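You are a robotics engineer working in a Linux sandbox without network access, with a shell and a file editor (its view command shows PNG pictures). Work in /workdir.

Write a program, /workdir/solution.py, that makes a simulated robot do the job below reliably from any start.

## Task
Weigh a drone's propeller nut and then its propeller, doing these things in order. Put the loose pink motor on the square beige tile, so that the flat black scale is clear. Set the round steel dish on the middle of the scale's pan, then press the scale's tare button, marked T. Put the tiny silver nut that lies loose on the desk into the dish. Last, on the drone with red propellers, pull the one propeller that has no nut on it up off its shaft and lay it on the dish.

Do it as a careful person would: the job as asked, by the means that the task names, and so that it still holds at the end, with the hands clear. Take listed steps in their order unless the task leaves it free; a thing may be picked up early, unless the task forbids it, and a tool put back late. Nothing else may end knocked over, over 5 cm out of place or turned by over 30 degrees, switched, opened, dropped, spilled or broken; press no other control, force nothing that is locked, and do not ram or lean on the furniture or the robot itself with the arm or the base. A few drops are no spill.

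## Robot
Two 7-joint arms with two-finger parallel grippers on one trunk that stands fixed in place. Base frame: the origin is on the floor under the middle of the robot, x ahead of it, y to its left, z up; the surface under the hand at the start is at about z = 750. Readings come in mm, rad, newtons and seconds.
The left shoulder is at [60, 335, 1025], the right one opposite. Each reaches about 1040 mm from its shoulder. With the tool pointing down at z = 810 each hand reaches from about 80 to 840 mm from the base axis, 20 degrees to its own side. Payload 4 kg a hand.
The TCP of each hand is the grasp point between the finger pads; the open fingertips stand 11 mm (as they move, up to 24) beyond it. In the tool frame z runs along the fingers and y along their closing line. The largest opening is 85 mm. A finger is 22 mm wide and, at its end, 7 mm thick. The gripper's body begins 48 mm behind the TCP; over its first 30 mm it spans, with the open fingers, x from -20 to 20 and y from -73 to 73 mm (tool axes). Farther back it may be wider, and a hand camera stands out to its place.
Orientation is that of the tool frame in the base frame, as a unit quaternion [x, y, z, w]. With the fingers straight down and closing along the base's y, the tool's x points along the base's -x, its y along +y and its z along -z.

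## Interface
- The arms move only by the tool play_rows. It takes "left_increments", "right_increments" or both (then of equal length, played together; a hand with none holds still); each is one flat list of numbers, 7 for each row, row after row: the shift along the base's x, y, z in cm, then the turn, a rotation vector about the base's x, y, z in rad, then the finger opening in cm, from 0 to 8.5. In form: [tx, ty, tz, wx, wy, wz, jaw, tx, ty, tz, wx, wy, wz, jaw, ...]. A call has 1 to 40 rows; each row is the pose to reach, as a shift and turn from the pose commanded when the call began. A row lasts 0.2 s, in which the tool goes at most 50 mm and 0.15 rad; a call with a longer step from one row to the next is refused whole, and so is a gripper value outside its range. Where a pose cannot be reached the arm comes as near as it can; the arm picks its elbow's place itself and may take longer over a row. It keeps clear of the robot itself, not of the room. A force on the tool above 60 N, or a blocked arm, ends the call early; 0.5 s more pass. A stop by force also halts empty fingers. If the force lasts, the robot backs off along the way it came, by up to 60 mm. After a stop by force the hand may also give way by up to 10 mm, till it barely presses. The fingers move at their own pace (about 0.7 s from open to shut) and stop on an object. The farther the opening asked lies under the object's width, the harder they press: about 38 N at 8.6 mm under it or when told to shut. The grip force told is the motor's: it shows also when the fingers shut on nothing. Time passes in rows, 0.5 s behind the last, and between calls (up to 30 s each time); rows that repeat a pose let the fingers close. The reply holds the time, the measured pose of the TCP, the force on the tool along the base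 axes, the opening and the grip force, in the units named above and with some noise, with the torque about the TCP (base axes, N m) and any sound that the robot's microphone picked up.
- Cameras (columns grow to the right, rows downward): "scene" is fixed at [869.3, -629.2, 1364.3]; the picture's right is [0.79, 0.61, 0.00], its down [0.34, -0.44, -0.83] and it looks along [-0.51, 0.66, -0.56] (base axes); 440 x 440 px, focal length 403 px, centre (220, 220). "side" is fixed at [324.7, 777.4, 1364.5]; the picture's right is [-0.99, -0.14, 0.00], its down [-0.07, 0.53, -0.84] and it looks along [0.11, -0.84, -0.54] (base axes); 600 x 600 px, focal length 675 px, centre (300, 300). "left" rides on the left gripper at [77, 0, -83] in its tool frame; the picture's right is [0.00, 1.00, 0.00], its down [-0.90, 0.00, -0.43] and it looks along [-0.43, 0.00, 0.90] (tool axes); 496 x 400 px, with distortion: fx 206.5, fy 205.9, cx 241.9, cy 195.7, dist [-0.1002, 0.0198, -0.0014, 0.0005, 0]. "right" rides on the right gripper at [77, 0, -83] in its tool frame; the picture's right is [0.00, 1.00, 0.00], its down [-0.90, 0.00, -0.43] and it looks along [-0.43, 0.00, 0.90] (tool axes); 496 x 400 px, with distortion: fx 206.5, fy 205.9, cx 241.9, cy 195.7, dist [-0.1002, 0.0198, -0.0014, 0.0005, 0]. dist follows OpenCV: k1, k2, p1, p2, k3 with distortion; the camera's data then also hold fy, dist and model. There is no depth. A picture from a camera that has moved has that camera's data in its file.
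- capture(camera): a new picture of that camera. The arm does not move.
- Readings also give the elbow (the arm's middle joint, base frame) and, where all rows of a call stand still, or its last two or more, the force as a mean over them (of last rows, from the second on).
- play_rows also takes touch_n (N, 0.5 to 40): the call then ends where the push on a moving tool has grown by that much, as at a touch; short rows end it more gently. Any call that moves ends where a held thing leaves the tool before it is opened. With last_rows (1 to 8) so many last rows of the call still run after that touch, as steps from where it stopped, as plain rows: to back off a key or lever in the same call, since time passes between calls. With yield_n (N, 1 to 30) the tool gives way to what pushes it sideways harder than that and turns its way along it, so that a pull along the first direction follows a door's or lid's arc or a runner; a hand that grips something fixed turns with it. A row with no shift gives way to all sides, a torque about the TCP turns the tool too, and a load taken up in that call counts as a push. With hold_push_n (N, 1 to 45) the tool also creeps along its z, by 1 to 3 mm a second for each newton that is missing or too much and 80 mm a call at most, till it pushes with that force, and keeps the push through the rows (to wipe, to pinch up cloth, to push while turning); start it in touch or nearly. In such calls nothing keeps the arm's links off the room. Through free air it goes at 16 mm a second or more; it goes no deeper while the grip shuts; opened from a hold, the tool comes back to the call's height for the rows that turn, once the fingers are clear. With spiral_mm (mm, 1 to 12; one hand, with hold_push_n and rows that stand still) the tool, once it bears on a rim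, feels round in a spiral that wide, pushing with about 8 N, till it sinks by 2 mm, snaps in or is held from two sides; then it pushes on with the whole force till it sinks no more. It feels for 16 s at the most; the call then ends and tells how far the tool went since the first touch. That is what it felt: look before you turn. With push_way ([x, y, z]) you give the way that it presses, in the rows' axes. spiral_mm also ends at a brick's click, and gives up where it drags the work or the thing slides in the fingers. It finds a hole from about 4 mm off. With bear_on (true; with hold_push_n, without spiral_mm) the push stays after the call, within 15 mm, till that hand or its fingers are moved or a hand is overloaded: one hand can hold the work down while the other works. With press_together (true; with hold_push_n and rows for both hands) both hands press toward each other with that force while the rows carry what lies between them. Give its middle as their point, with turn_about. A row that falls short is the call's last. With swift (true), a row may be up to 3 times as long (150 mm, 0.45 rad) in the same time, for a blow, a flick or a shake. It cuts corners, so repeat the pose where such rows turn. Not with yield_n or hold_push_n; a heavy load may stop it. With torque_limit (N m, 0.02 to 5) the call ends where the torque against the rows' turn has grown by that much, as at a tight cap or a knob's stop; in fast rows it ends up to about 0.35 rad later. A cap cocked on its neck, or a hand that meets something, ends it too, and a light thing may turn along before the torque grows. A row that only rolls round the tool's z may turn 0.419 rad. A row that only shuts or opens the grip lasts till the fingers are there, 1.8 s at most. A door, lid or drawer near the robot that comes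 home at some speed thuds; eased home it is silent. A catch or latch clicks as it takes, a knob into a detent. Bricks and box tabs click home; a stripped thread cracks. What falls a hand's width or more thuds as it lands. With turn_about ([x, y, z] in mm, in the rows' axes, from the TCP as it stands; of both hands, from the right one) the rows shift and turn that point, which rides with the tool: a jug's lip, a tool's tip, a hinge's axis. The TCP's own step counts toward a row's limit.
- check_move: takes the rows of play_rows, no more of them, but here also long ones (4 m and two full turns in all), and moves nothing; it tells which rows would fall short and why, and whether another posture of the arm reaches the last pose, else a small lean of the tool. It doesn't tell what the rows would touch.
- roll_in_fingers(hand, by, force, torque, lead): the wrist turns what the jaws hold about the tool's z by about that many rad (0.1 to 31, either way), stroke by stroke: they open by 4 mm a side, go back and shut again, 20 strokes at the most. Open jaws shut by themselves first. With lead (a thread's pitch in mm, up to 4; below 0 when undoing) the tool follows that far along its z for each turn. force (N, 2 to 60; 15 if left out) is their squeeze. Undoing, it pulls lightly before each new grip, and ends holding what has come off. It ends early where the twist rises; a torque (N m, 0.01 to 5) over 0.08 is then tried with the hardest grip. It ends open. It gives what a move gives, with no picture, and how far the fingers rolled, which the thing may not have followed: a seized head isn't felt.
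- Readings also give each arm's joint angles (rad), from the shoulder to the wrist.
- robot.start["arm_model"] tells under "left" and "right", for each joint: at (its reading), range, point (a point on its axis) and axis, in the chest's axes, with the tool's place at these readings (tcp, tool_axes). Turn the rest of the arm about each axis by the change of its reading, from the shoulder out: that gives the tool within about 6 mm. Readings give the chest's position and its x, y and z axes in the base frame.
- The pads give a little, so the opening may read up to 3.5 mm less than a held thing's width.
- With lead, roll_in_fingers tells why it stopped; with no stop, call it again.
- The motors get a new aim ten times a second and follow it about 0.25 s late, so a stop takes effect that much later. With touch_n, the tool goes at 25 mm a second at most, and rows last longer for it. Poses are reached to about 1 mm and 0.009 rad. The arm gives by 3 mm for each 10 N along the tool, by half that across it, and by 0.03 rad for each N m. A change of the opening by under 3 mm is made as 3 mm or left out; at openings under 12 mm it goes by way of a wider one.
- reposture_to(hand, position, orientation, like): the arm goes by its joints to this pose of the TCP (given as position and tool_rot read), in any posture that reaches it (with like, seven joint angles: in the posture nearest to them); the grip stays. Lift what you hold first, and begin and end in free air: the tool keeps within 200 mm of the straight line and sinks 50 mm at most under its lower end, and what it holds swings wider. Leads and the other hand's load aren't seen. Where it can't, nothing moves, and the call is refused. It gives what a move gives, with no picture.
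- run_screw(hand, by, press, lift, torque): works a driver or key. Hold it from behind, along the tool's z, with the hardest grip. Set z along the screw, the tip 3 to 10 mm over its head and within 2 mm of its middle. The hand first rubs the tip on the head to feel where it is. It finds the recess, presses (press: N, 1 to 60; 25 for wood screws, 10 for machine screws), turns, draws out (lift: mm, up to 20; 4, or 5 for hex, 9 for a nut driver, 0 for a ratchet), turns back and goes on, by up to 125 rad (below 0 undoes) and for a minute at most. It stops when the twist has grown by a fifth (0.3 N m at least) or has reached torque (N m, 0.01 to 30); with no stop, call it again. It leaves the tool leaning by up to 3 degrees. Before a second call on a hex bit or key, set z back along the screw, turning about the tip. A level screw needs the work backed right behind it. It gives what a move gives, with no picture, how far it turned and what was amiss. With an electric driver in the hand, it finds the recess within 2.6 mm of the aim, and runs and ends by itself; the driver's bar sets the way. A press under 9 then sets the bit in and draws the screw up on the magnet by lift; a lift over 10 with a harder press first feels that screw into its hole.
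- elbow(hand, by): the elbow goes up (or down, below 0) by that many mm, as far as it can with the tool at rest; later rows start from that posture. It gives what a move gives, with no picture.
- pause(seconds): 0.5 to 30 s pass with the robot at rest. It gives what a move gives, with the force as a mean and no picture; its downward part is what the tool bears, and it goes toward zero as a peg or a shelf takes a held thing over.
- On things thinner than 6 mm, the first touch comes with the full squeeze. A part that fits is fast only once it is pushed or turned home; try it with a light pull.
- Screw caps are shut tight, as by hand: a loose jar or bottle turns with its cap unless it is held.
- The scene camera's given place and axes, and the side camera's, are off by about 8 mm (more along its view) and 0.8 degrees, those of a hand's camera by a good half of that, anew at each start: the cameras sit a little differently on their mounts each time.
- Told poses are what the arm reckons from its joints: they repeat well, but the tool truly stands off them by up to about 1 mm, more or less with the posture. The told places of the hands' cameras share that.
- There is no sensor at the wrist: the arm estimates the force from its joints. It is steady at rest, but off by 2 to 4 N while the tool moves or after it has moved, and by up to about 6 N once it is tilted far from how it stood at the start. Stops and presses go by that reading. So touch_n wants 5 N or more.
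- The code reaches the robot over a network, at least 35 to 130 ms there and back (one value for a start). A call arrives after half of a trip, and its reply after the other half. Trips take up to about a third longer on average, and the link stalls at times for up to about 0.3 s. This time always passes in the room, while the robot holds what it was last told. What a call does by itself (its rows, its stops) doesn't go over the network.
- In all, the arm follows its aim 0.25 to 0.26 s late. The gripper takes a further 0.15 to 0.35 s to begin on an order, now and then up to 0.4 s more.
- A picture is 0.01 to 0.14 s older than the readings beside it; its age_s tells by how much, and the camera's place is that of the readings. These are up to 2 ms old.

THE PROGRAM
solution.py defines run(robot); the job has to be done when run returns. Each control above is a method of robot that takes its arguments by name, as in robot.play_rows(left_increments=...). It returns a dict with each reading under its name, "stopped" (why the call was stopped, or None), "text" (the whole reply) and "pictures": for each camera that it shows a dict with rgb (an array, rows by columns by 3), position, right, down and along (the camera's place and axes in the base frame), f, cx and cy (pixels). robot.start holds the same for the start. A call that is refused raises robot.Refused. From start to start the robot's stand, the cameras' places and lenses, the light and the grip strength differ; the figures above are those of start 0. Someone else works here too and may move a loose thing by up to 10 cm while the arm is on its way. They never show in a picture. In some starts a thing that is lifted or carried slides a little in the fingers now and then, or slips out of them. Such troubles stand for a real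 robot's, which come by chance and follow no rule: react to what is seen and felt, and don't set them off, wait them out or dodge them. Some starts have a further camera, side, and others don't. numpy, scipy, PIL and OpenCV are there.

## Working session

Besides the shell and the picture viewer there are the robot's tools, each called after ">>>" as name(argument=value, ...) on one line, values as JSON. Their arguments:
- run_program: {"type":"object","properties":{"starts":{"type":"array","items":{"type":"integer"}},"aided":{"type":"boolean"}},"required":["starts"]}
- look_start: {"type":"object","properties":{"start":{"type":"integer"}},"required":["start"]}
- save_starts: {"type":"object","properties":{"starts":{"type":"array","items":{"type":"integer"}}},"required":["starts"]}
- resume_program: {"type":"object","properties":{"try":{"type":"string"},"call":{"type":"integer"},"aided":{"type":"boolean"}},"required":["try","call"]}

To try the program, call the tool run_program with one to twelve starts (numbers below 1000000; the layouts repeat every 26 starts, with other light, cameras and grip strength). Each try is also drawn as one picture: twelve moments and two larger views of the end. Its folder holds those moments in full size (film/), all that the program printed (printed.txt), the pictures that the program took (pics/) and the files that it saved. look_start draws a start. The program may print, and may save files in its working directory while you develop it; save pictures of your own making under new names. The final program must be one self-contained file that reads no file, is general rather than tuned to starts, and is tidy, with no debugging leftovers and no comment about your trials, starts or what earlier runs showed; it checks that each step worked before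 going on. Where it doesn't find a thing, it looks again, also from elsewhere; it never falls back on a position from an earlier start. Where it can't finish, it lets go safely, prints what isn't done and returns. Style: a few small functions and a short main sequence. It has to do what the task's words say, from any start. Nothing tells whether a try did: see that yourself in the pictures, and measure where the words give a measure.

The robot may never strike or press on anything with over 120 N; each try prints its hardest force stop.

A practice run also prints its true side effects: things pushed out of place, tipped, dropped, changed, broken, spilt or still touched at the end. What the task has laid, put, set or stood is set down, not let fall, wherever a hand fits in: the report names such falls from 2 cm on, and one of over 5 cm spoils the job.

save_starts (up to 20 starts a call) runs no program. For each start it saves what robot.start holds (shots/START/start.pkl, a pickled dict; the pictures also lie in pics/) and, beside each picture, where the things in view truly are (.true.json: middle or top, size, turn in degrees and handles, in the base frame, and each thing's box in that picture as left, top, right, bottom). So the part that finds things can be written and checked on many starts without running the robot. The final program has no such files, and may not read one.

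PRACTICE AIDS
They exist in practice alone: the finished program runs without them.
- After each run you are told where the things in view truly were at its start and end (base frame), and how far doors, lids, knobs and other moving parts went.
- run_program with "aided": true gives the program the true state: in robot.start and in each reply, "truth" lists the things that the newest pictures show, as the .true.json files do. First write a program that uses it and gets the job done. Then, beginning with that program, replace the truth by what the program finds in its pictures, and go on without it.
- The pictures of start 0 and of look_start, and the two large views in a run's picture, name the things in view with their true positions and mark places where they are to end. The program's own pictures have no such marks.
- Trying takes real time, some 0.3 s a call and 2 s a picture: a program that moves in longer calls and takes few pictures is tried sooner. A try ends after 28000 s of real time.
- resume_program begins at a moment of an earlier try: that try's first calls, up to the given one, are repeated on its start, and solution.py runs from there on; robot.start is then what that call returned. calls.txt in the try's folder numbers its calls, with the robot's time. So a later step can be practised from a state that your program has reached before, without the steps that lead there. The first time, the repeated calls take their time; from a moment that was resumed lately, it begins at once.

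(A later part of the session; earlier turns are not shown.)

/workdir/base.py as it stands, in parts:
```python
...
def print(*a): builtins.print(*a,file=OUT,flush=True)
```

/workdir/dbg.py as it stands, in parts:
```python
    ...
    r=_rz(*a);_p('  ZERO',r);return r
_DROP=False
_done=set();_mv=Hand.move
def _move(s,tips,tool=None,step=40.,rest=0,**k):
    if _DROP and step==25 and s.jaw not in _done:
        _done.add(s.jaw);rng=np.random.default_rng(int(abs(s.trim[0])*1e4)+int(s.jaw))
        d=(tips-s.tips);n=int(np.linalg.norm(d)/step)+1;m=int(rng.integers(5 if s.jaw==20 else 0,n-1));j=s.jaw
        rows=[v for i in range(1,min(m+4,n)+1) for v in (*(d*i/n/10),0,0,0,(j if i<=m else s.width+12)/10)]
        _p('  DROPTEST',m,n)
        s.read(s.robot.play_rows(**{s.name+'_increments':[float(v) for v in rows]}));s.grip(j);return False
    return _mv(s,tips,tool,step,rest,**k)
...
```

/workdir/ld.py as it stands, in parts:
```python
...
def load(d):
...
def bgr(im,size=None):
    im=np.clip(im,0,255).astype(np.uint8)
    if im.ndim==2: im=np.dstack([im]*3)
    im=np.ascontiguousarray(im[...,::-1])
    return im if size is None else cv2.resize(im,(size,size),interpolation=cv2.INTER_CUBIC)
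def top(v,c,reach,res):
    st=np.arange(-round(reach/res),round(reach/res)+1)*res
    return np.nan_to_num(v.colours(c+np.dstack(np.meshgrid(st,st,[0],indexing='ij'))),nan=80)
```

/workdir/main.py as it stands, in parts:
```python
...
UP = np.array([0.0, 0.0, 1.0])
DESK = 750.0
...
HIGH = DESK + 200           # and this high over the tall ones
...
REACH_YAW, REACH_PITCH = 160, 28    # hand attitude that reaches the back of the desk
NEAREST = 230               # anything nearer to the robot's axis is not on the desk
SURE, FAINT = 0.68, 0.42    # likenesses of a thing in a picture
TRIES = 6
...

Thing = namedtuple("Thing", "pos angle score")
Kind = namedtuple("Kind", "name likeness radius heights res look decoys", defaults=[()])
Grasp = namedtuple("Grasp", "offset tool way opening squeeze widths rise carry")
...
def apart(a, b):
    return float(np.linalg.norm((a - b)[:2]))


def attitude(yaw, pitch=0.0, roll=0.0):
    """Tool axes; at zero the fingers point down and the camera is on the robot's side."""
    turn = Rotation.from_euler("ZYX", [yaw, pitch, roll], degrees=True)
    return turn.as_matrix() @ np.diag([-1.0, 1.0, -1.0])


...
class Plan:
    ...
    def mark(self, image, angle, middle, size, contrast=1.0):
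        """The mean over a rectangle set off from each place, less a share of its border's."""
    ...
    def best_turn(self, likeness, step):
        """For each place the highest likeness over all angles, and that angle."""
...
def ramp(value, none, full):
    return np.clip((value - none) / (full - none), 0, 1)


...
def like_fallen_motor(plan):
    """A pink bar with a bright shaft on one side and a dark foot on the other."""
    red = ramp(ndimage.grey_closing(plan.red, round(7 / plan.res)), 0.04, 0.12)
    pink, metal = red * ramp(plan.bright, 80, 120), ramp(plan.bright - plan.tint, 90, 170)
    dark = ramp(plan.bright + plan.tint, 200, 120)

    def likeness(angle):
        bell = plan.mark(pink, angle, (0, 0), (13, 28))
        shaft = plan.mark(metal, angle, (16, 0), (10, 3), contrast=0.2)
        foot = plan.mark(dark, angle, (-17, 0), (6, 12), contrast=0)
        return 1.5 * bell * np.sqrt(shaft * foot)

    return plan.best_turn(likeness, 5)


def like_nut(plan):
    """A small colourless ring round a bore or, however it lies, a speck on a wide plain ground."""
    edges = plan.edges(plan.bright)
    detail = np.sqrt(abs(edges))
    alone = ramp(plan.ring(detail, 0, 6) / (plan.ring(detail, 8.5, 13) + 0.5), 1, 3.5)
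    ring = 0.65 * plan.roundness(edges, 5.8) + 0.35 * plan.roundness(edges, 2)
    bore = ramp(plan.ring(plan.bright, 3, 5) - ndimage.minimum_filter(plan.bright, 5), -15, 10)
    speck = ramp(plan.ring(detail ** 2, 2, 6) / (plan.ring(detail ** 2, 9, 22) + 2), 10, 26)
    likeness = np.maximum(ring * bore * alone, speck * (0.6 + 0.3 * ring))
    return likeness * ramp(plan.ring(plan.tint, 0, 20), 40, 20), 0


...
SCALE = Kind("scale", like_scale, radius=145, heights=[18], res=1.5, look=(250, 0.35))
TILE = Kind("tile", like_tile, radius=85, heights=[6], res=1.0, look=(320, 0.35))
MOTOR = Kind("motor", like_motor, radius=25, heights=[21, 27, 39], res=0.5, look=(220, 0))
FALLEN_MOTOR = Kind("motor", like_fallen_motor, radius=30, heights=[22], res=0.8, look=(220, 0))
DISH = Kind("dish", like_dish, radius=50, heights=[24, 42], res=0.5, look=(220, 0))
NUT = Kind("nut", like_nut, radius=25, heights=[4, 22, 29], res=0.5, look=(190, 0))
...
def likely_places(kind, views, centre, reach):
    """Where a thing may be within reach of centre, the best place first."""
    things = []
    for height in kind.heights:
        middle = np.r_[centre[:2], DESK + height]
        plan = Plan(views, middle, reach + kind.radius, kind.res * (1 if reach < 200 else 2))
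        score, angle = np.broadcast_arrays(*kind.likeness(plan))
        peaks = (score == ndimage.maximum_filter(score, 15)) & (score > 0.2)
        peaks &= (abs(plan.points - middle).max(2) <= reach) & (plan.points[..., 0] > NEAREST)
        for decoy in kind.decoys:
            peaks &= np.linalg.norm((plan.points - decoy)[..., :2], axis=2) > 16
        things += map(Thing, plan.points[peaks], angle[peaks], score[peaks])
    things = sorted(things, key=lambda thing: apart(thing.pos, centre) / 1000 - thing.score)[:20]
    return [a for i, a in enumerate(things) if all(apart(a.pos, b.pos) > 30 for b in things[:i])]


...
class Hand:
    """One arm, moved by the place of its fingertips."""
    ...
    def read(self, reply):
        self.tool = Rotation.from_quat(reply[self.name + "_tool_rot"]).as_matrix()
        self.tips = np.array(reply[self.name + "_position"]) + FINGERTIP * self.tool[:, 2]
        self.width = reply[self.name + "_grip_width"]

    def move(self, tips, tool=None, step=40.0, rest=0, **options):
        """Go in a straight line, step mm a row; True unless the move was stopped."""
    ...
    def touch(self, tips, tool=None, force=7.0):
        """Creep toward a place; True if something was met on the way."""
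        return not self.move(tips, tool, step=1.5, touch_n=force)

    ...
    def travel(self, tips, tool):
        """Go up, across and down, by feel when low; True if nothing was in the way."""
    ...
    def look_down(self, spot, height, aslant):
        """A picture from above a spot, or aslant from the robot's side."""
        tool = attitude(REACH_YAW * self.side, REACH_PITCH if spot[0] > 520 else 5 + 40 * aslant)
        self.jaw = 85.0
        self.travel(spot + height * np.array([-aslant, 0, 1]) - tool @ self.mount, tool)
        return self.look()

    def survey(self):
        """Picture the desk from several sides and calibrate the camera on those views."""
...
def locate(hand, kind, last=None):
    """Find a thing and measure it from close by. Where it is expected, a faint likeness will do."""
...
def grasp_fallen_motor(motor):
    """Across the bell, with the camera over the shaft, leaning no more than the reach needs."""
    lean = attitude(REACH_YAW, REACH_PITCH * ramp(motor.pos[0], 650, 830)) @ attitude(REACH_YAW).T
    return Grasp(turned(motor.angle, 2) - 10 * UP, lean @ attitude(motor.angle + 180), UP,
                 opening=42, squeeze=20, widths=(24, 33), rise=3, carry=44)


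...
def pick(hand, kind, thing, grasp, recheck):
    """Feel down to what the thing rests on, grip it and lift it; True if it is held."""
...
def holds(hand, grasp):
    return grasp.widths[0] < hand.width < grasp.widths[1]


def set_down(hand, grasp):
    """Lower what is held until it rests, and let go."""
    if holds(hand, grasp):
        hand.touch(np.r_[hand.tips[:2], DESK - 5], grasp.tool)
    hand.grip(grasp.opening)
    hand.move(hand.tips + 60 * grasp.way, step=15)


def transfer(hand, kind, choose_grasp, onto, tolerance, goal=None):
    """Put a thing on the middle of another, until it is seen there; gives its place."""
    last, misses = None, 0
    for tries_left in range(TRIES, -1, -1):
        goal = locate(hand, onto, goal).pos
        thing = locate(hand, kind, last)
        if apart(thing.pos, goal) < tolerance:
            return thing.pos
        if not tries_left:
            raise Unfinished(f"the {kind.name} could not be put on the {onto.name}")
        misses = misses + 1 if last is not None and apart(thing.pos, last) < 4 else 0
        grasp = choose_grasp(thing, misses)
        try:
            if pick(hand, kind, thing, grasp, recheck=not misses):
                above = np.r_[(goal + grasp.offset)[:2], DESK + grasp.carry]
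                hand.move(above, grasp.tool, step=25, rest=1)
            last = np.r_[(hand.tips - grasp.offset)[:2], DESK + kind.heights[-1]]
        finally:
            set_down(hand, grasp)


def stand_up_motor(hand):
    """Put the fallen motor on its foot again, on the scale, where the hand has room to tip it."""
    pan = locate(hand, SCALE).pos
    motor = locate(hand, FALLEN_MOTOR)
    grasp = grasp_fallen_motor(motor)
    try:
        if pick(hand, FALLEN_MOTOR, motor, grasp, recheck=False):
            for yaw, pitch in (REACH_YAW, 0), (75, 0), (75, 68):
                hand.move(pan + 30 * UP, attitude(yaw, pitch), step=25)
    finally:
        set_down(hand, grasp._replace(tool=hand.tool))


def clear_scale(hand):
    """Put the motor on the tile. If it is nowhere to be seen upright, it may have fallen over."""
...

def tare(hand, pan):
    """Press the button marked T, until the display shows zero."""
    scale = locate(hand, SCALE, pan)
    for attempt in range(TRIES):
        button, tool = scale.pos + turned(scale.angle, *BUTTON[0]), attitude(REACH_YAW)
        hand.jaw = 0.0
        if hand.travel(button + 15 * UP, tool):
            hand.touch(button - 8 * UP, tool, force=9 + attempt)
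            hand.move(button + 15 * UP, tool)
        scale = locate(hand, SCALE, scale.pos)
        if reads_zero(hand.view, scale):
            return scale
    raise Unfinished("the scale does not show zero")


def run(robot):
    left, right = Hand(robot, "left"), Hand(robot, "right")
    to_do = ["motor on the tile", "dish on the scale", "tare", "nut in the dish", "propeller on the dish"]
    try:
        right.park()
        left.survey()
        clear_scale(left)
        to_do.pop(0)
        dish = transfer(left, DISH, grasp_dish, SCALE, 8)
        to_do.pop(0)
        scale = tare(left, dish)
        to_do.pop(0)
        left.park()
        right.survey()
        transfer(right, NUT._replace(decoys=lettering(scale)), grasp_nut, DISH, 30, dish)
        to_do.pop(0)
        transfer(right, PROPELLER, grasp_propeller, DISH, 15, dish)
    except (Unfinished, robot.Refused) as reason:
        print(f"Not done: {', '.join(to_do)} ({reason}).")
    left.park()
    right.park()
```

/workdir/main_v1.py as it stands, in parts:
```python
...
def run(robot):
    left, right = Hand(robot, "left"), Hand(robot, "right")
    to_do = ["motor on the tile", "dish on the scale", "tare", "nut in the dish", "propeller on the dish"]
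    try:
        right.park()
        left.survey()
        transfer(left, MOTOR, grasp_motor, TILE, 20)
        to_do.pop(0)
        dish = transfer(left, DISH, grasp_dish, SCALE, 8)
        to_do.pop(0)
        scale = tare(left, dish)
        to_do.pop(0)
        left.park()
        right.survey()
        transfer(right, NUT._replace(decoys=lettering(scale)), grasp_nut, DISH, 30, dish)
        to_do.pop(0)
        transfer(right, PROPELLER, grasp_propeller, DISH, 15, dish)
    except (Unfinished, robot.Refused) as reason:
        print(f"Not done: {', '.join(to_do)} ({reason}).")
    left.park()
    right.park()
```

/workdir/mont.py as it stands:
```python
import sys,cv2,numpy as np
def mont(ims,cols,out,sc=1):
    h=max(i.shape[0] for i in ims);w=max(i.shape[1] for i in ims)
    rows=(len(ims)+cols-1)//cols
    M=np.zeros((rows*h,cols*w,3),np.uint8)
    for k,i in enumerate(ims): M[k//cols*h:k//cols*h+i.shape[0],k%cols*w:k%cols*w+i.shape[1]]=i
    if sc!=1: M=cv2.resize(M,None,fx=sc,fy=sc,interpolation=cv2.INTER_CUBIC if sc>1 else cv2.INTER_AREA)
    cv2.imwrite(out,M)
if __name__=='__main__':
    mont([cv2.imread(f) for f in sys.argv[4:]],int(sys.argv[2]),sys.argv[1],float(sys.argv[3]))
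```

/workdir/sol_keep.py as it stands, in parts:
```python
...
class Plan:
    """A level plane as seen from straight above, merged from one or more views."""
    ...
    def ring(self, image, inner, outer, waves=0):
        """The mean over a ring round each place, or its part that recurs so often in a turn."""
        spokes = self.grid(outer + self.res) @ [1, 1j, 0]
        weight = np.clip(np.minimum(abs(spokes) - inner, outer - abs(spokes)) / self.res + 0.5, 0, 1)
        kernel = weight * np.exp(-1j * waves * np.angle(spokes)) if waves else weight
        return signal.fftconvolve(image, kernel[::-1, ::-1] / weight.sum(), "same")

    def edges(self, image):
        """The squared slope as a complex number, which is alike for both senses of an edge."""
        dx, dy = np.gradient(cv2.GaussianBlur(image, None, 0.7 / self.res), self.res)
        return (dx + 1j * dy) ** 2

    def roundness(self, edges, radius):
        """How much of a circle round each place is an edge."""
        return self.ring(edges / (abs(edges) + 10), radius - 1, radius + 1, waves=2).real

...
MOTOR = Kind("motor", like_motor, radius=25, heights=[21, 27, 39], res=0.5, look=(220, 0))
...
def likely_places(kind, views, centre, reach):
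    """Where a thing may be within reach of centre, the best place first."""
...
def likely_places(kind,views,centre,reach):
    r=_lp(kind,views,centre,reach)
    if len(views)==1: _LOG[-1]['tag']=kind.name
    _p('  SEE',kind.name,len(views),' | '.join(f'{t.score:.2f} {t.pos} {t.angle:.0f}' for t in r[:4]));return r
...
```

>>> resume_program(try="runs/014_start19", call=39)

```text
start 19: the program ran to its end; ended at 95 s after 12 calls; force stops 0; side effects: none; picture: runs/018_start19/film.png
truly, at the start (base frame, mm): spare 2306 motor middle [440.0, 50.0, 774.0], turned -90.0 degrees; ceramic charging tile top [800.0, -10.0, 756.0], turned -90.0 degrees; parts dish middle [430.0, 240.0, 762.0], turned -90.0 degrees; kitchen scale pan top [448.0, 50.0, 768.0], turned -90.0 degrees; kitchen scale tare button middle [344.0, -5.0, 769.0], slid to -0.0 (shut 0.0, open 2.0); propeller nut middle [460.0, -100.0, 754.0], turned -90.0 degrees; nut dish top [430.0, 240.0, 757.0], turned -90.0 degrees; red drone nose starboard motor middle [415.0, -241.0, 776.0], turned to 0.0 degrees (shut 0.0, open 360.0); red drone nose strap tab middle [477.0, -303.0, 796.0], turned to -0.0 degrees (shut 0.0, open 70.0); battery checker middle [615.0, 250.0, 766.0], turned 0.0 degrees; yellow battery middle [595.0, 150.0, 768.0], turned -90.0 degrees; propeller nut middle [547.0, -263.0, 794.0], turned -90.0 degrees; red drone nose battery strap middle [472.0, -328.0, 790.0], slid to -0.0 (shut -3.0, open 3.0); red nose starboard propeller middle [408.0, -250.0, 786.0], turned -90.0 degrees; red tail starboard propeller middle [544.0, -251.0, 786.0], turned -90.0 degrees; red drone power socket middle [565.0, -351.0, 807.0], turned to 8.0 degrees (shut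 -15.0, open 45.0)
truly, at the end (base frame, mm): spare 2306 motor middle [790.0, -9.0, 762.0], turned -96.0 degrees; ceramic charging tile top [800.0, -10.0, 756.0], turned -90.0 degrees; parts dish middle [430.0, 240.0, 762.0], turned -90.0 degrees; kitchen scale pan top [448.0, 50.0, 768.0], turned -90.0 degrees; kitchen scale tare button middle [344.0, -5.0, 769.0], slid to -0.0 (shut 0.0, open 2.0); propeller nut middle [460.0, -100.0, 754.0], turned -90.0 degrees; nut dish top [430.0, 240.0, 757.0], turned -90.0 degrees; red drone nose starboard motor middle [415.0, -241.0, 776.0], turned to 0.0 degrees (shut 0.0, open 360.0); charger power switch middle [818.0, 66.0, 805.0], turned to -20.0 degrees (shut -20.0, open 20.0); spare 2306 motor bell middle [798.0, -10.0, 775.0], turned to -2.5 degrees (shut 0.0, open 360.0); charger stop button middle [769.0, 93.0, 794.0], slid to -0.0 (shut 0.0, open 2.0); second speaker middle [728.0, -150.0, 837.0], turned -86.0 degrees; charger start button middle [769.0, 115.0, 794.0], slid to -0.0 (shut 0.0, open 2.0); ceramic charging tile middle [800.0, -10.0, 753.0], turned -90.0 degrees; charger mode dial middle [774.0, 148.0, 800.0], turned to 30.0 degrees (shut -30.0, open 30.0); battery charger middle [800.0, 110.0, 779.0], turned -90.0 degrees
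truly, parts that move: kitchen scale tare button slides from 0 (shut) to 2 (open) mm: -0 at the start, -0 to -0 on the way, -0 at the end; red drone nose starboard motor turns from 0 (shut) to 360 (open) degrees: 0 at the start, 0 to 0 on the way, 0 at the end; red drone nose strap tab turns from 0 (shut) to 70 (open) degrees: -0 at the start, -0 to -0 on the way, -0 at the end; red drone nose battery strap slides from -3 (shut) to 3 (open) mm: -0 at the start, -0 to -0 on the way, -0 at the end; red drone power socket turns from -15 (shut) to 45 (open) degrees: 8 at the start, 8 to 8 on the way, 8 at the end; radio pitch stick turns from -25 (shut) to 25 (open) degrees: -0 at the start, -0 to -0 on the way, -0 at the end; red drone nose port motor turns from 0 (shut) to 360 (open) degrees: 0.3 at the start, 0.3 to 0.3 on the way, 0.3 at the end; spare 2306 motor bell turns from 0 (shut) to 360 (open) degrees: 0 at the start, -2.5 to 0 on the way, -2.5 at the end
```

```bash
cd /workdir && python - <<'E'
from ld import *
V=load('runs/018_start19');ims=[]
for v in V:
    t=likely_places(MOTOR,[v],np.array([798,-10,777.]),15)[0]
    p=Plan([v],t.pos,30,.5);n=60
    disc=p.roundness(p.edges(p.bright)+p.edges(600*p.red),14.4)[n,n]
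    var=p.ring(p.bright**2,7,11)-p.ring(p.bright,7,11)**2
    print(v.tips,t,disc,(abs(p.ring(p.bright,7,11,6))/(np.sqrt(abs(var))+5))[n,n],p.ring(p.red,6,18)[n,n])
    ims.append(bgr(top(v,t.pos,35,.25),300))
cv2.imwrite('v/a.png',np.hstack(ims))
E
grep -h "out of reach" runs/017_start24/*.txt | head -3 | cut -c1-300; ls runs/017_start24
```

```text
[781.9  -4.1 865.9] Thing(pos=array([800.5,  -3. , 771. ]), angle=np.int64(0), score=np.float64(0.5355005870294343)) 0.4512193899058485 0.4232153012203207 0.010561886236176425
[782.9  -3.9 906. ] Thing(pos=array([800.5,  -2.5, 771. ]), angle=np.int64(0), score=np.float64(0.6952083960943254)) 0.46027786302323304 0.40662844941725734 0.027073313193735182
[782.   -4.1 931.2] Thing(pos=array([800. ,  -2.5, 789. ]), angle=np.int64(0), score=np.float64(0.6973719761676985)) 0.46316262602808456 0.41325402768010777 0.04309501784752788
[782.9  -3.9 951.8] Thing(pos=array([800.,  -2., 789.]), angle=np.int64(0), score=np.float64(0.7032398947178569)) 0.486340605669045 0.3934192094406797 0.049788542994465626
  146 l 314.5 [404.4, 119.0, 808.6] d [  6.2  21.2 -14.2] w 28.4 27.9 Fz -0.3 left hand out of reach, approached as far as the arm can: row 10 (row 10: j
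  147 l 317.4 [406.9, 117.8, 797.4] d [  0.    0.  -53.3] w 28.4 27.2 Fz 3.0 left hand out of reach, approached as far as the arm can: row 12 (row 12: j stopped in row 12 (left hand): the force on the tool changed by as much as 
  163 l 349.6 [565.2, 159.4, 1058.9] d [ 145.9 -110.    78.1] w 85.3 0.0 Fz -0.3 left hand out of reach, approached as far as the arm can: row 8 (row 8: joi
calls.txt
film
film.png
log.pkl
out.txt
pics
printed.txt
solution.py
```

View /workdir/v/a.png

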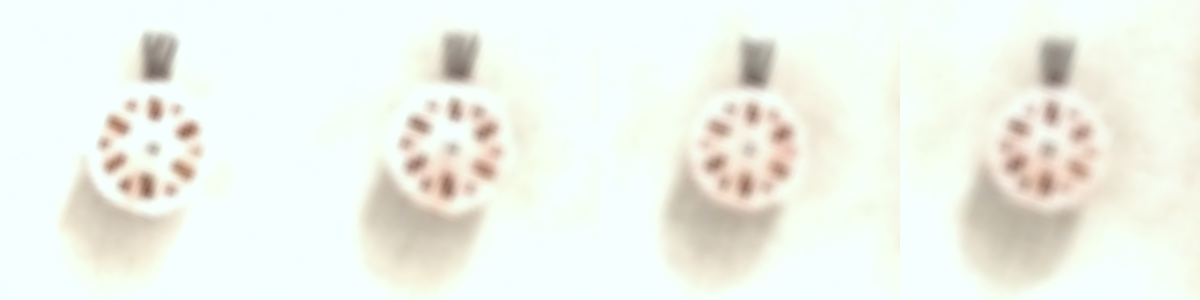

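```bash
cd /workdir && (cat main.py; cat <<'E'
def run(robot):
    left=Hand(robot,'left')
    class R:
        start=robot.start
        def play_rows(s,**k):
            s.r=robot.play_rows(**k);return s.r
    left.robot=r=R()
    left.move(np.r_[left.tips[:2],960])
    for pan in (398,100,820),(448,50,820):
      pan=np.array(pan,float)
      for yaw in 160,135,110,90,60:
        left.move(pan+140*UP,attitude(160));left.move(pan,attitude(160));left.move(pan,attitude(yaw));left.move(pan,attitude(yaw,68),rest=1)
        print(pan,yaw,np.round(np.degrees(np.arccos(-left.tool[2,2]))),r.r['left_joint angles'],[l[:200] for l in r.r['text'].split('\n') if 'reach' in l or 'stop' in l])
        left.move(pan,attitude(yaw))
E
) > solution.py
```

```text
(no output)
```

>>> resume_program(try="runs/014_start19", call=39)

```text
start 19: the program ran to its end; ended at 202 s after 51 calls; force stops 0; side effects: none; picture: runs/019_start19/film.png
truly, at the start (base frame, mm): spare 2306 motor middle [440.0, 50.0, 774.0], turned -90.0 degrees; ceramic charging tile top [800.0, -10.0, 756.0], turned -90.0 degrees; parts dish middle [430.0, 240.0, 762.0], turned -90.0 degrees; kitchen scale pan top [448.0, 50.0, 768.0], turned -90.0 degrees; kitchen scale tare button middle [344.0, -5.0, 769.0], slid to -0.0 (shut 0.0, open 2.0); propeller nut middle [460.0, -100.0, 754.0], turned -90.0 degrees; nut dish top [430.0, 240.0, 757.0], turned -90.0 degrees; red drone nose starboard motor middle [415.0, -241.0, 776.0], turned to 0.0 degrees (shut 0.0, open 360.0); red drone nose strap tab middle [477.0, -303.0, 796.0], turned to -0.0 degrees (shut 0.0, open 70.0); battery checker middle [615.0, 250.0, 766.0], turned 0.0 degrees; yellow battery middle [595.0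, 150.0, 768.0], turned -90.0 degrees; propeller nut middle [547.0, -263.0, 794.0], turned -90.0 degrees; red drone nose battery strap middle [472.0, -328.0, 790.0], slid to -0.0 (shut -3.0, open 3.0); red nose starboard propeller middle [408.0, -250.0, 786.0], turned -90.0 degrees; red tail starboard propeller middle [544.0, -251.0, 786.0], turned -90.0 degrees; red drone power socket middle [565.0, -351.0, 807.0], turned to 8.0 degrees (shut -15.0, open 45.0)
truly, at the end (base frame, mm): spare 2306 motor middle [790.0, -9.0, 762.0], turned -96.0 degrees; ceramic charging tile top [800.0, -10.0, 756.0], turned -90.0 degrees; parts dish middle [430.0, 240.0, 762.0], turned -90.0 degrees; kitchen scale pan top [448.0, 50.0, 768.0], turned -90.0 degrees; kitchen scale tare button middle [344.0, -5.0, 769.0], slid to -0.0 (shut 0.0, open 2.0); propeller nut middle [460.0, -100.0, 754.0], turned -90.0 degrees; nut dish top [430.0, 240.0, 757.0], turned -90.0 degrees; red drone nose starboard motor middle [415.0, -241.0, 776.0], turned to 0.0 degrees (shut 0.0, open 360.0); kitchen scale middle [430.0, 50.0, 759.0], turned -90.0 degrees; yellow battery black lead middle [593.0, 49.0, 758.0]; yellow battery red lead middle [601.0, 49.0, 762.0]; yellow battery plug middle [599.0, -26.0, 754.0], turned -180.0 degrees; yellow battery middle [595.0, 150.0, 768.0], turned -90.0 degrees; propeller nut middle [386.0, -419.0, 793.0], turned -89.0 degrees; red nose port propeller middle [390.0, -431.0, 786.0], turned -89.0 degrees; propeller nut middle [423.0, -474.0, 795.0], turned -90.0 degrees
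truly, parts that move: kitchen scale tare button slides from 0 (shut) to 2 (open) mm: -0 at the start, -0 to -0 on the way, -0 at the end; red drone nose starboard motor turns from 0 (shut) to 360 (open) degrees: 0 at the start, 0 to 0 on the way, 0 at the end; red drone nose strap tab turns from 0 (shut) to 70 (open) degrees: -0 at the start, -0 to -0 on the way, -0 at the end; red drone nose battery strap slides from -3 (shut) to 3 (open) mm: -0 at the start, -0 to -0 on the way, -0 at the end; red drone power socket turns from -15 (shut) to 45 (open) degrees: 8 at the start, 8 to 8 on the way, 8 at the end; charger power switch turns from -20 (shut) to 20 (open) degrees: -20 at the start, -20 to -20 on the way, -20 at the end; spare 2306 motor bell turns from 0 (shut) to 360 (open) degrees: -2.5 at the start, -2.5 to -2.5 on the way, -2.5 at the end; charger stop button slides from 0 (shut) to 2 (open) mm: -0 at the start, -0 to -0 on the way, -0 at the end
[398. 100. 820.] 160 33.0 [1.496, 0.613, 1.007, 2.531, 0.752, -0.445, -1.176] ['left hand out of reach, approached as far as the arm can: row 6 (row 6: joint 4 at its end (1 is at the shoulder); short by 3.0 mm and 0.14 rad)']
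[398. 100. 820.] 135 34.0 [0.489, 0.442, 0.058, 2.529, 0.517, -0.44, -0.192] ['left hand out of reach, approached as far as the arm can: row 6 (row 6: joint 4 at its end (1 is at the shoulder); short by 3.0 mm and 0.122 rad)']
[398. 100. 820.] 110 68.0 [-0.745, 1.225, -0.632, 2.48, 1.131, -0.66, 0.688] []
[398. 100. 820.] 90 68.0 [-1.016, 1.642, -1.281, 2.14, 0.696, 0.433, 1.211] []
[398. 100. 820.] 60 68.0 [-0.723, 1.628, -1.344, 1.641, 0.396, 1.11, 1.634] []
[448.  50. 820.] 160 48.0 [1.625, 0.974, 1.103, 2.532, 0.398, -0.801, -1.164] ['left hand out of reach, approached as far as the arm can: row 8 (row 8: joint 4 at its end (1 is at the shoulder); short by 3.0 mm and 0.105 rad)']
[448.  50. 820.] 135 47.0 [0.408, 0.656, -0.073, 2.527, 0.269, -0.85, 0.072] ['left hand out of reach, approached as far as the arm can: row 8 (row 8: joint 4 at its end (1 is at the shoulder); short by 3.0 mm and 0.122 rad)']
[448.  50. 820.] 110 68.0 [-0.716, 1.368, -0.941, 2.346, 0.682, -0.435, 1.002] []
[448.  50. 820.] 90 68.0 [-0.796, 1.515, -1.189, 2.007, 0.243, 0.328, 1.58] []
[448.  50. 820.] 60 68.0 [-0.497, 1.452, -1.079, 1.449, 0.016, 1.103, 1.92] []
```

```bash
cd /workdir && python - <<'E'
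s=open('main.py').read()
def rep(a,b):
    global s
    assert s.count(a)==1,a
    s=s.replace(a,b)
a=s.index('    red = ramp(ndimage.grey_closing');b=s.index('def like_nut')
s=s[:a]+'''    red = ramp(ndimage.grey_closing(plan.red, round(14 / plan.res)), 0.04, 0.12)
    pink, metal = red * ramp(plan.bright, 80, 120), ramp(plan.bright - plan.tint, 90, 170)
    dark = ramp(plan.bright + plan.tint, 200, 120)

    def likeness(angle):
        bell = plan.mark(pink, angle, (0, 0), (13, 28), contrast=0.8)
        shaft = plan.mark(metal, angle, (16, 0), (10, 3), contrast=0.2)
        foot = plan.mark(dark, angle, (-16, 0), (6, 13), contrast=0)
        return 1.9 * bell ** 2 * foot * np.sqrt(shaft)

    return plan.best_turn(likeness, 5)


'''+s[b:]
open('main.py','w').write(s)
E
cat > t12.py <<'E'
from ld import *
from multiprocessing import Pool
def job(d):
    V=load(d);o=[]
    L=pickle.load(open(d+'/log.pkl','rb'));tilt=0;done=set()
    for i,v in enumerate(V):
        for t in L[i]['truth'] or []:
            if t['name']=='spare 2306 motor': tilt=t['tilt']
        c=v.T.get('motor',np.array([790,-2,762.]))
        if v.name!='left' or (v.tag not in('motor','tile') and '018' not in d): continue
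        key=(tuple(c),tuple((v.eye/40).round()))
        if key in done: continue
        done.add(key)
        for t in likely_places(FALLEN_MOTOR,[v],v.eye,115):
            lab='no' if apart(t.pos,c)>28 else 'fallen' if tilt>45 else 'upright'
            if lab!='no' and apart(v.eye,t.pos)>35: lab+='-off'
            o.append((lab,d[5:],i,t,bgr(top(v,t.pos,35,.25),115),v.eye[2]))
    return o
R=sum(Pool(6).map(job,sys.argv[1:]),[]);rows=[]
for lab in sorted({r[0] for r in R}):
    N=sorted([r for r in R if r[0]==lab],key=lambda r:r[3].score*(1 if 'fallen' in lab else -1))
    print(lab,len(N),' '.join(f'{r[3].score:.2f}/{r[3].angle:.0f}' for r in N[:12]));rows.append(np.hstack([r[4] for r in (N*12)[:12]]))
cv2.imwrite('v/a.png',np.vstack(rows))
E
time python t12.py runs/015_* runs/017_* runs/018_* runs/014_* runs/011_* runs/016_*
```

```text
fallen 13 0.69/-15 0.71/-10 0.79/-15 0.84/15 0.85/5 0.86/15 0.87/20 0.87/5 0.88/-25 0.90/15 0.99/-85 1.12/-130
fallen-off 18 0.64/100 0.65/25 0.68/15 0.69/20 0.77/-25 0.79/-20 0.80/-25 0.87/15 0.88/-20 0.88/-85 0.89/-25 0.93/5
no 104 0.68/-170 0.66/-170 0.63/-170 0.60/-170 0.59/-170 0.56/-170 0.55/-170 0.50/-180 0.49/-170 0.48/-170 0.47/-155 0.46/-175
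upright 44 0.69/145 0.67/40 0.66/40 0.65/40 0.65/40 0.64/25 0.64/-100 0.63/40 0.63/45 0.63/-130 0.63/40 0.62/40
upright-off 25 0.78/145 0.77/155 0.69/90 0.68/110 0.67/90 0.64/110 0.63/155 0.59/140 0.57/120 0.55/-100 0.45/-155 0.37/5
real	2m56.873s
user	5m43.429s
sys	0m5.447s
```

View /workdir/v/a.png

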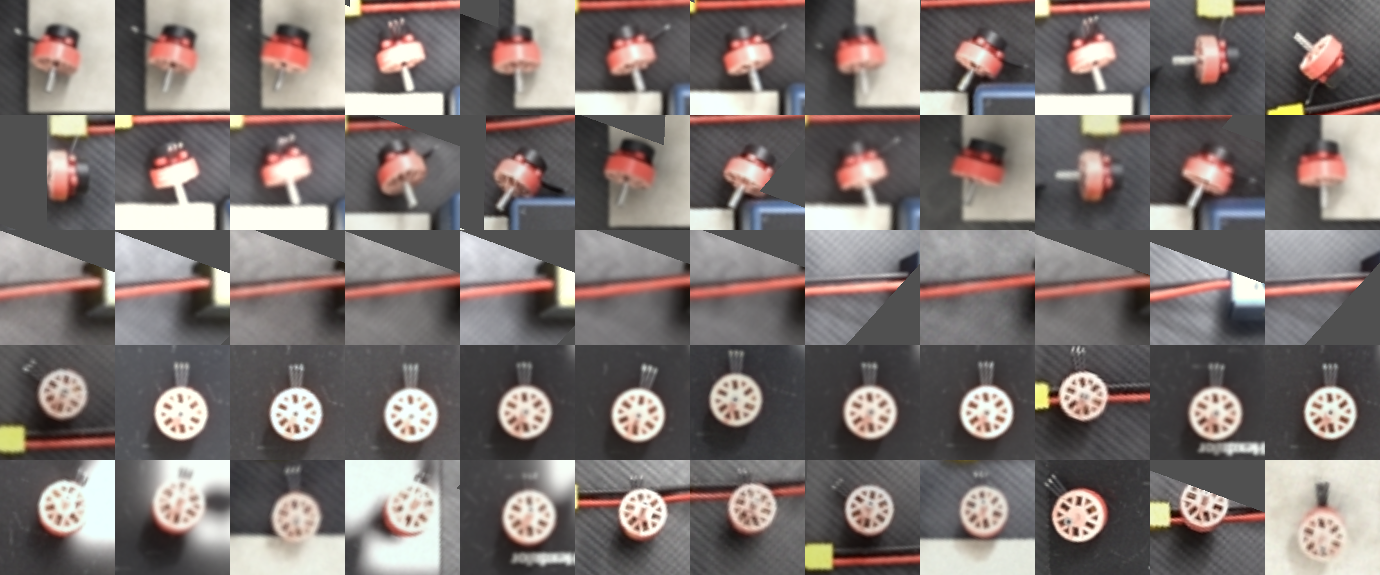

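```bash
cd /workdir && python - <<'E'
s=open('main.py').read()
def rep(a,b):
    global s
    assert s.count(a)==1,a
    s=s.replace(a,b)
rep('''        foot = plan.mark(dark, angle, (-16, 0), (6, 13), contrast=0)
        return 1.9 * bell ** 2 * foot * np.sqrt(shaft)
''','''        mount = ramp(plan.mark(plan.red, angle, (-9, 0), (4, 16), contrast=0), 0.1, 0.35)
        foot = plan.mark(dark, angle, (-16, 0), (6, 13), contrast=0)
        return 2.2 * bell ** 2 * np.sqrt(shaft) * mount * foot
''')
rep("A pink bar with a bright shaft on one side and a dark foot on the other.","A pink bar with a bright shaft on one side, a red mount and a dark foot on the other.")
open('main.py','w').write(s)
E
time python t12.py runs/015_* runs/017_* runs/018_* runs/014_* runs/011_* runs/016_*
```

```text
fallen 13 0.80/-15 0.82/-10 0.88/20 0.91/-15 0.98/20 0.98/5 1.00/20 1.01/5 1.02/15 1.02/-25 1.15/-85 1.30/-130
fallen-off 18 0.63/-145 0.67/-30 0.69/25 0.75/15 0.75/25 0.84/-25 0.91/-20 0.99/-90 1.01/15 1.02/-20 1.03/-25 1.08/5
no 11 0.31/125 0.31/-180 0.30/125 0.28/-155 0.28/-150 0.25/-70 0.24/-150 0.24/-170 0.22/-175 0.21/170 0.21/170
upright 11 0.54/40 0.41/130 0.33/145 0.33/130 0.29/45 0.26/135 0.23/155 0.22/155 0.21/145 0.21/155 0.20/150
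upright-off 9 0.90/145 0.89/155 0.71/110 0.61/155 0.58/155 0.56/-80 0.51/145 0.45/130 0.39/150
real	3m53.546s
user	7m33.615s
sys	0m4.465s
```

View /workdir/v/a.png

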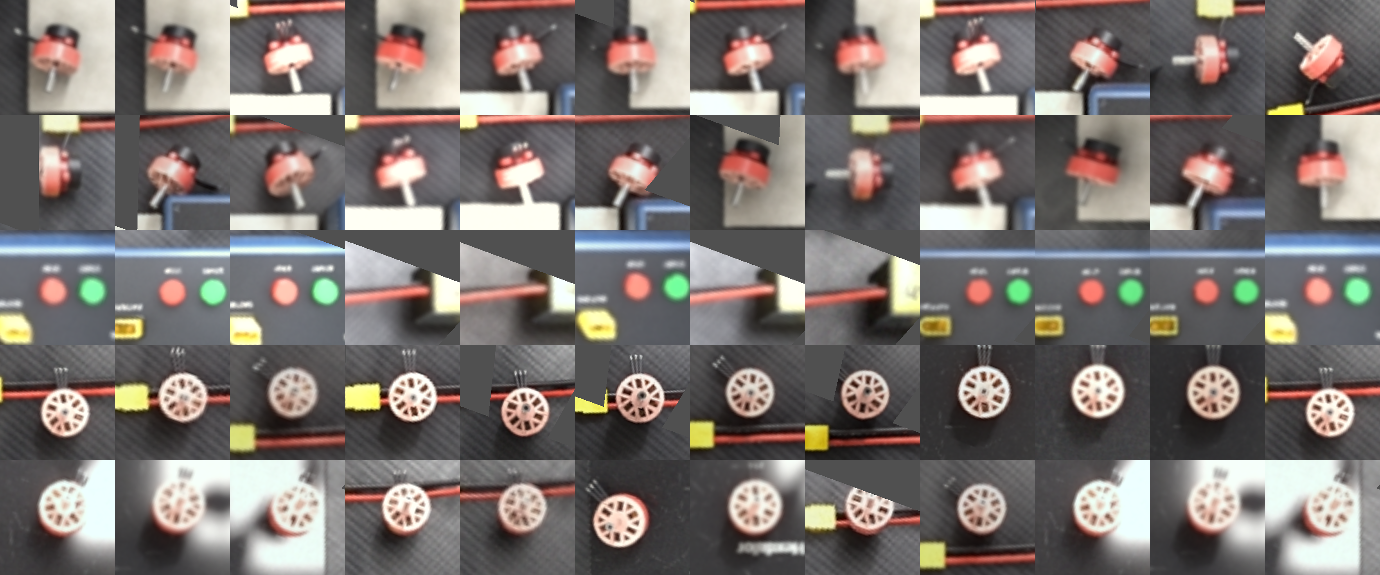

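```bash
cd /workdir && python - <<'E'
s=open('main.py').read()
def rep(a,b):
    global s
    assert s.count(a)==1,a
    s=s.replace(a,b)
rep('''Thing = namedtuple("Thing", "pos angle score")
Kind = namedtuple("Kind", "name likeness radius heights res look decoys", defaults=[()])''','''Thing = namedtuple("Thing", "pos angle score fallen", defaults=[False])
Kind = namedtuple("Kind", "name likeness radius heights res look decoys fallen", defaults=[(), None])''')
a=s.index('MOTOR = Kind(');b=s.index('DISH = Kind(')
s=s[:a]+'''FALLEN = Kind("motor", like_fallen_motor, radius=30, heights=[22], res=0.8, look=(220, 0))
MOTOR = Kind("motor", like_motor, radius=25, heights=[21, 27, 39], res=0.5, look=(220, 0), fallen=FALLEN)
'''+s[b:]
rep('''    things = []
    for height in kind.heights:''','''    fallen = likely_places(kind.fallen, views, centre, reach) if kind.fallen else []
    things = [thing._replace(fallen=True) for thing in fallen]
    for height in kind.heights:''')
rep('''        """A picture from above a spot, or aslant from the robot's side."""
        tool = attitude(REACH_YAW * self.side, REACH_PITCH if spot[0] > 520 else 5 + 40 * aslant)
        self.jaw = 85.0
        self.travel(spot + height * np.array([-aslant, 0, 1]) - tool @ self.mount, tool)
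''','''        """A picture from above a spot, or aslant from the robot's side."""
        far = spot[0] > BACK
        tool = attitude(REACH_YAW * self.side, REACH_PITCH if far else 5 + 40 * aslant)
        tips = spot + height * np.array([-aslant, 0, 1]) - tool @ self.mount
        self.jaw = 85.0
        self.travel(np.r_[tips[:2], HIGH] if far else tips, tool)
''')
rep('''NEAREST = 230               # anything nearer to the robot's axis is not on the desk
''','''FRONT, BACK = 230, 550      # where the desk begins, and its back part with the tall things
''')
rep("> NEAREST)","> FRONT)")
a=s.index('def stand_up_motor');b=s.index('def tare')
s=s[:a]+s[b:]
rep("        clear_scale(left)\n","        transfer(left, MOTOR, grasp_motor, TILE, 20)\n")
rep('''def transfer(''','''def stand_up(hand, motor):
    """Put the fallen motor on its foot, on the scale, where there is room to tip it; gives its place."""
    pan, grasp = locate(hand, SCALE).pos, grasp_fallen_motor(motor)
    try:
        if not pick(hand, FALLEN, motor, grasp, recheck=False):
            return motor.pos
        for yaw, pitch in (REACH_YAW, 0), (60, 0), (60, 70):
            hand.move(pan + 30 * UP, attitude(yaw, pitch), step=25)
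        return pan + 21 * UP
    finally:
        set_down(hand, grasp._replace(tool=hand.tool))


def transfer(''')
rep('''        if apart(thing.pos, goal) < tolerance:
            return thing.pos''','''        if apart(thing.pos, goal) < tolerance and not thing.fallen:
            return thing.pos''')
rep('''        misses = misses + 1 if''','''        if thing.fallen:
            last = stand_up(hand, thing)
            continue
        misses = misses + 1 if''')
rep('''    """Lower what is held until it rests, and let go."""
    if holds(hand, grasp):
        hand.touch(np.r_[hand.tips[:2], DESK - 5], grasp.tool)
''','''    """Lower what is held until it sinks no further, and let go."""
    height = np.inf
    while holds(hand, grasp) and hand.tips[2] < height - 3:
        height = hand.tips[2]
        hand.touch(np.r_[hand.tips[:2], DESK - 5], grasp.tool)
''')
open('main.py','w').write(s)
d=open('dbg.py').read()
d=d.replace("_done=set();","_done=[];").replace("s.jaw not in _done:","_done.count(s.jaw)<_DROP.get(s.jaw,0) and rest==1:").replace("_done.add(s.jaw)","_done.append(s.jaw)").replace("+int(s.jaw))","+int(s.jaw)+len(_done))").replace("5 if s.jaw==20 else 0,n-1","max(n-10,0) if s.jaw==20 else 0,max(n-1,1)").replace("l[:75]","l[:130] if 'reach' in l else l[:75]")
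open('dbg.py','w').write(d)
E
(cat main.py; sed 's/^_DROP=False/_DROP={20:2}/' dbg.py) > solution.py; python -c "import solution" ; rm -f out.txt
```

```text
(no output)
```

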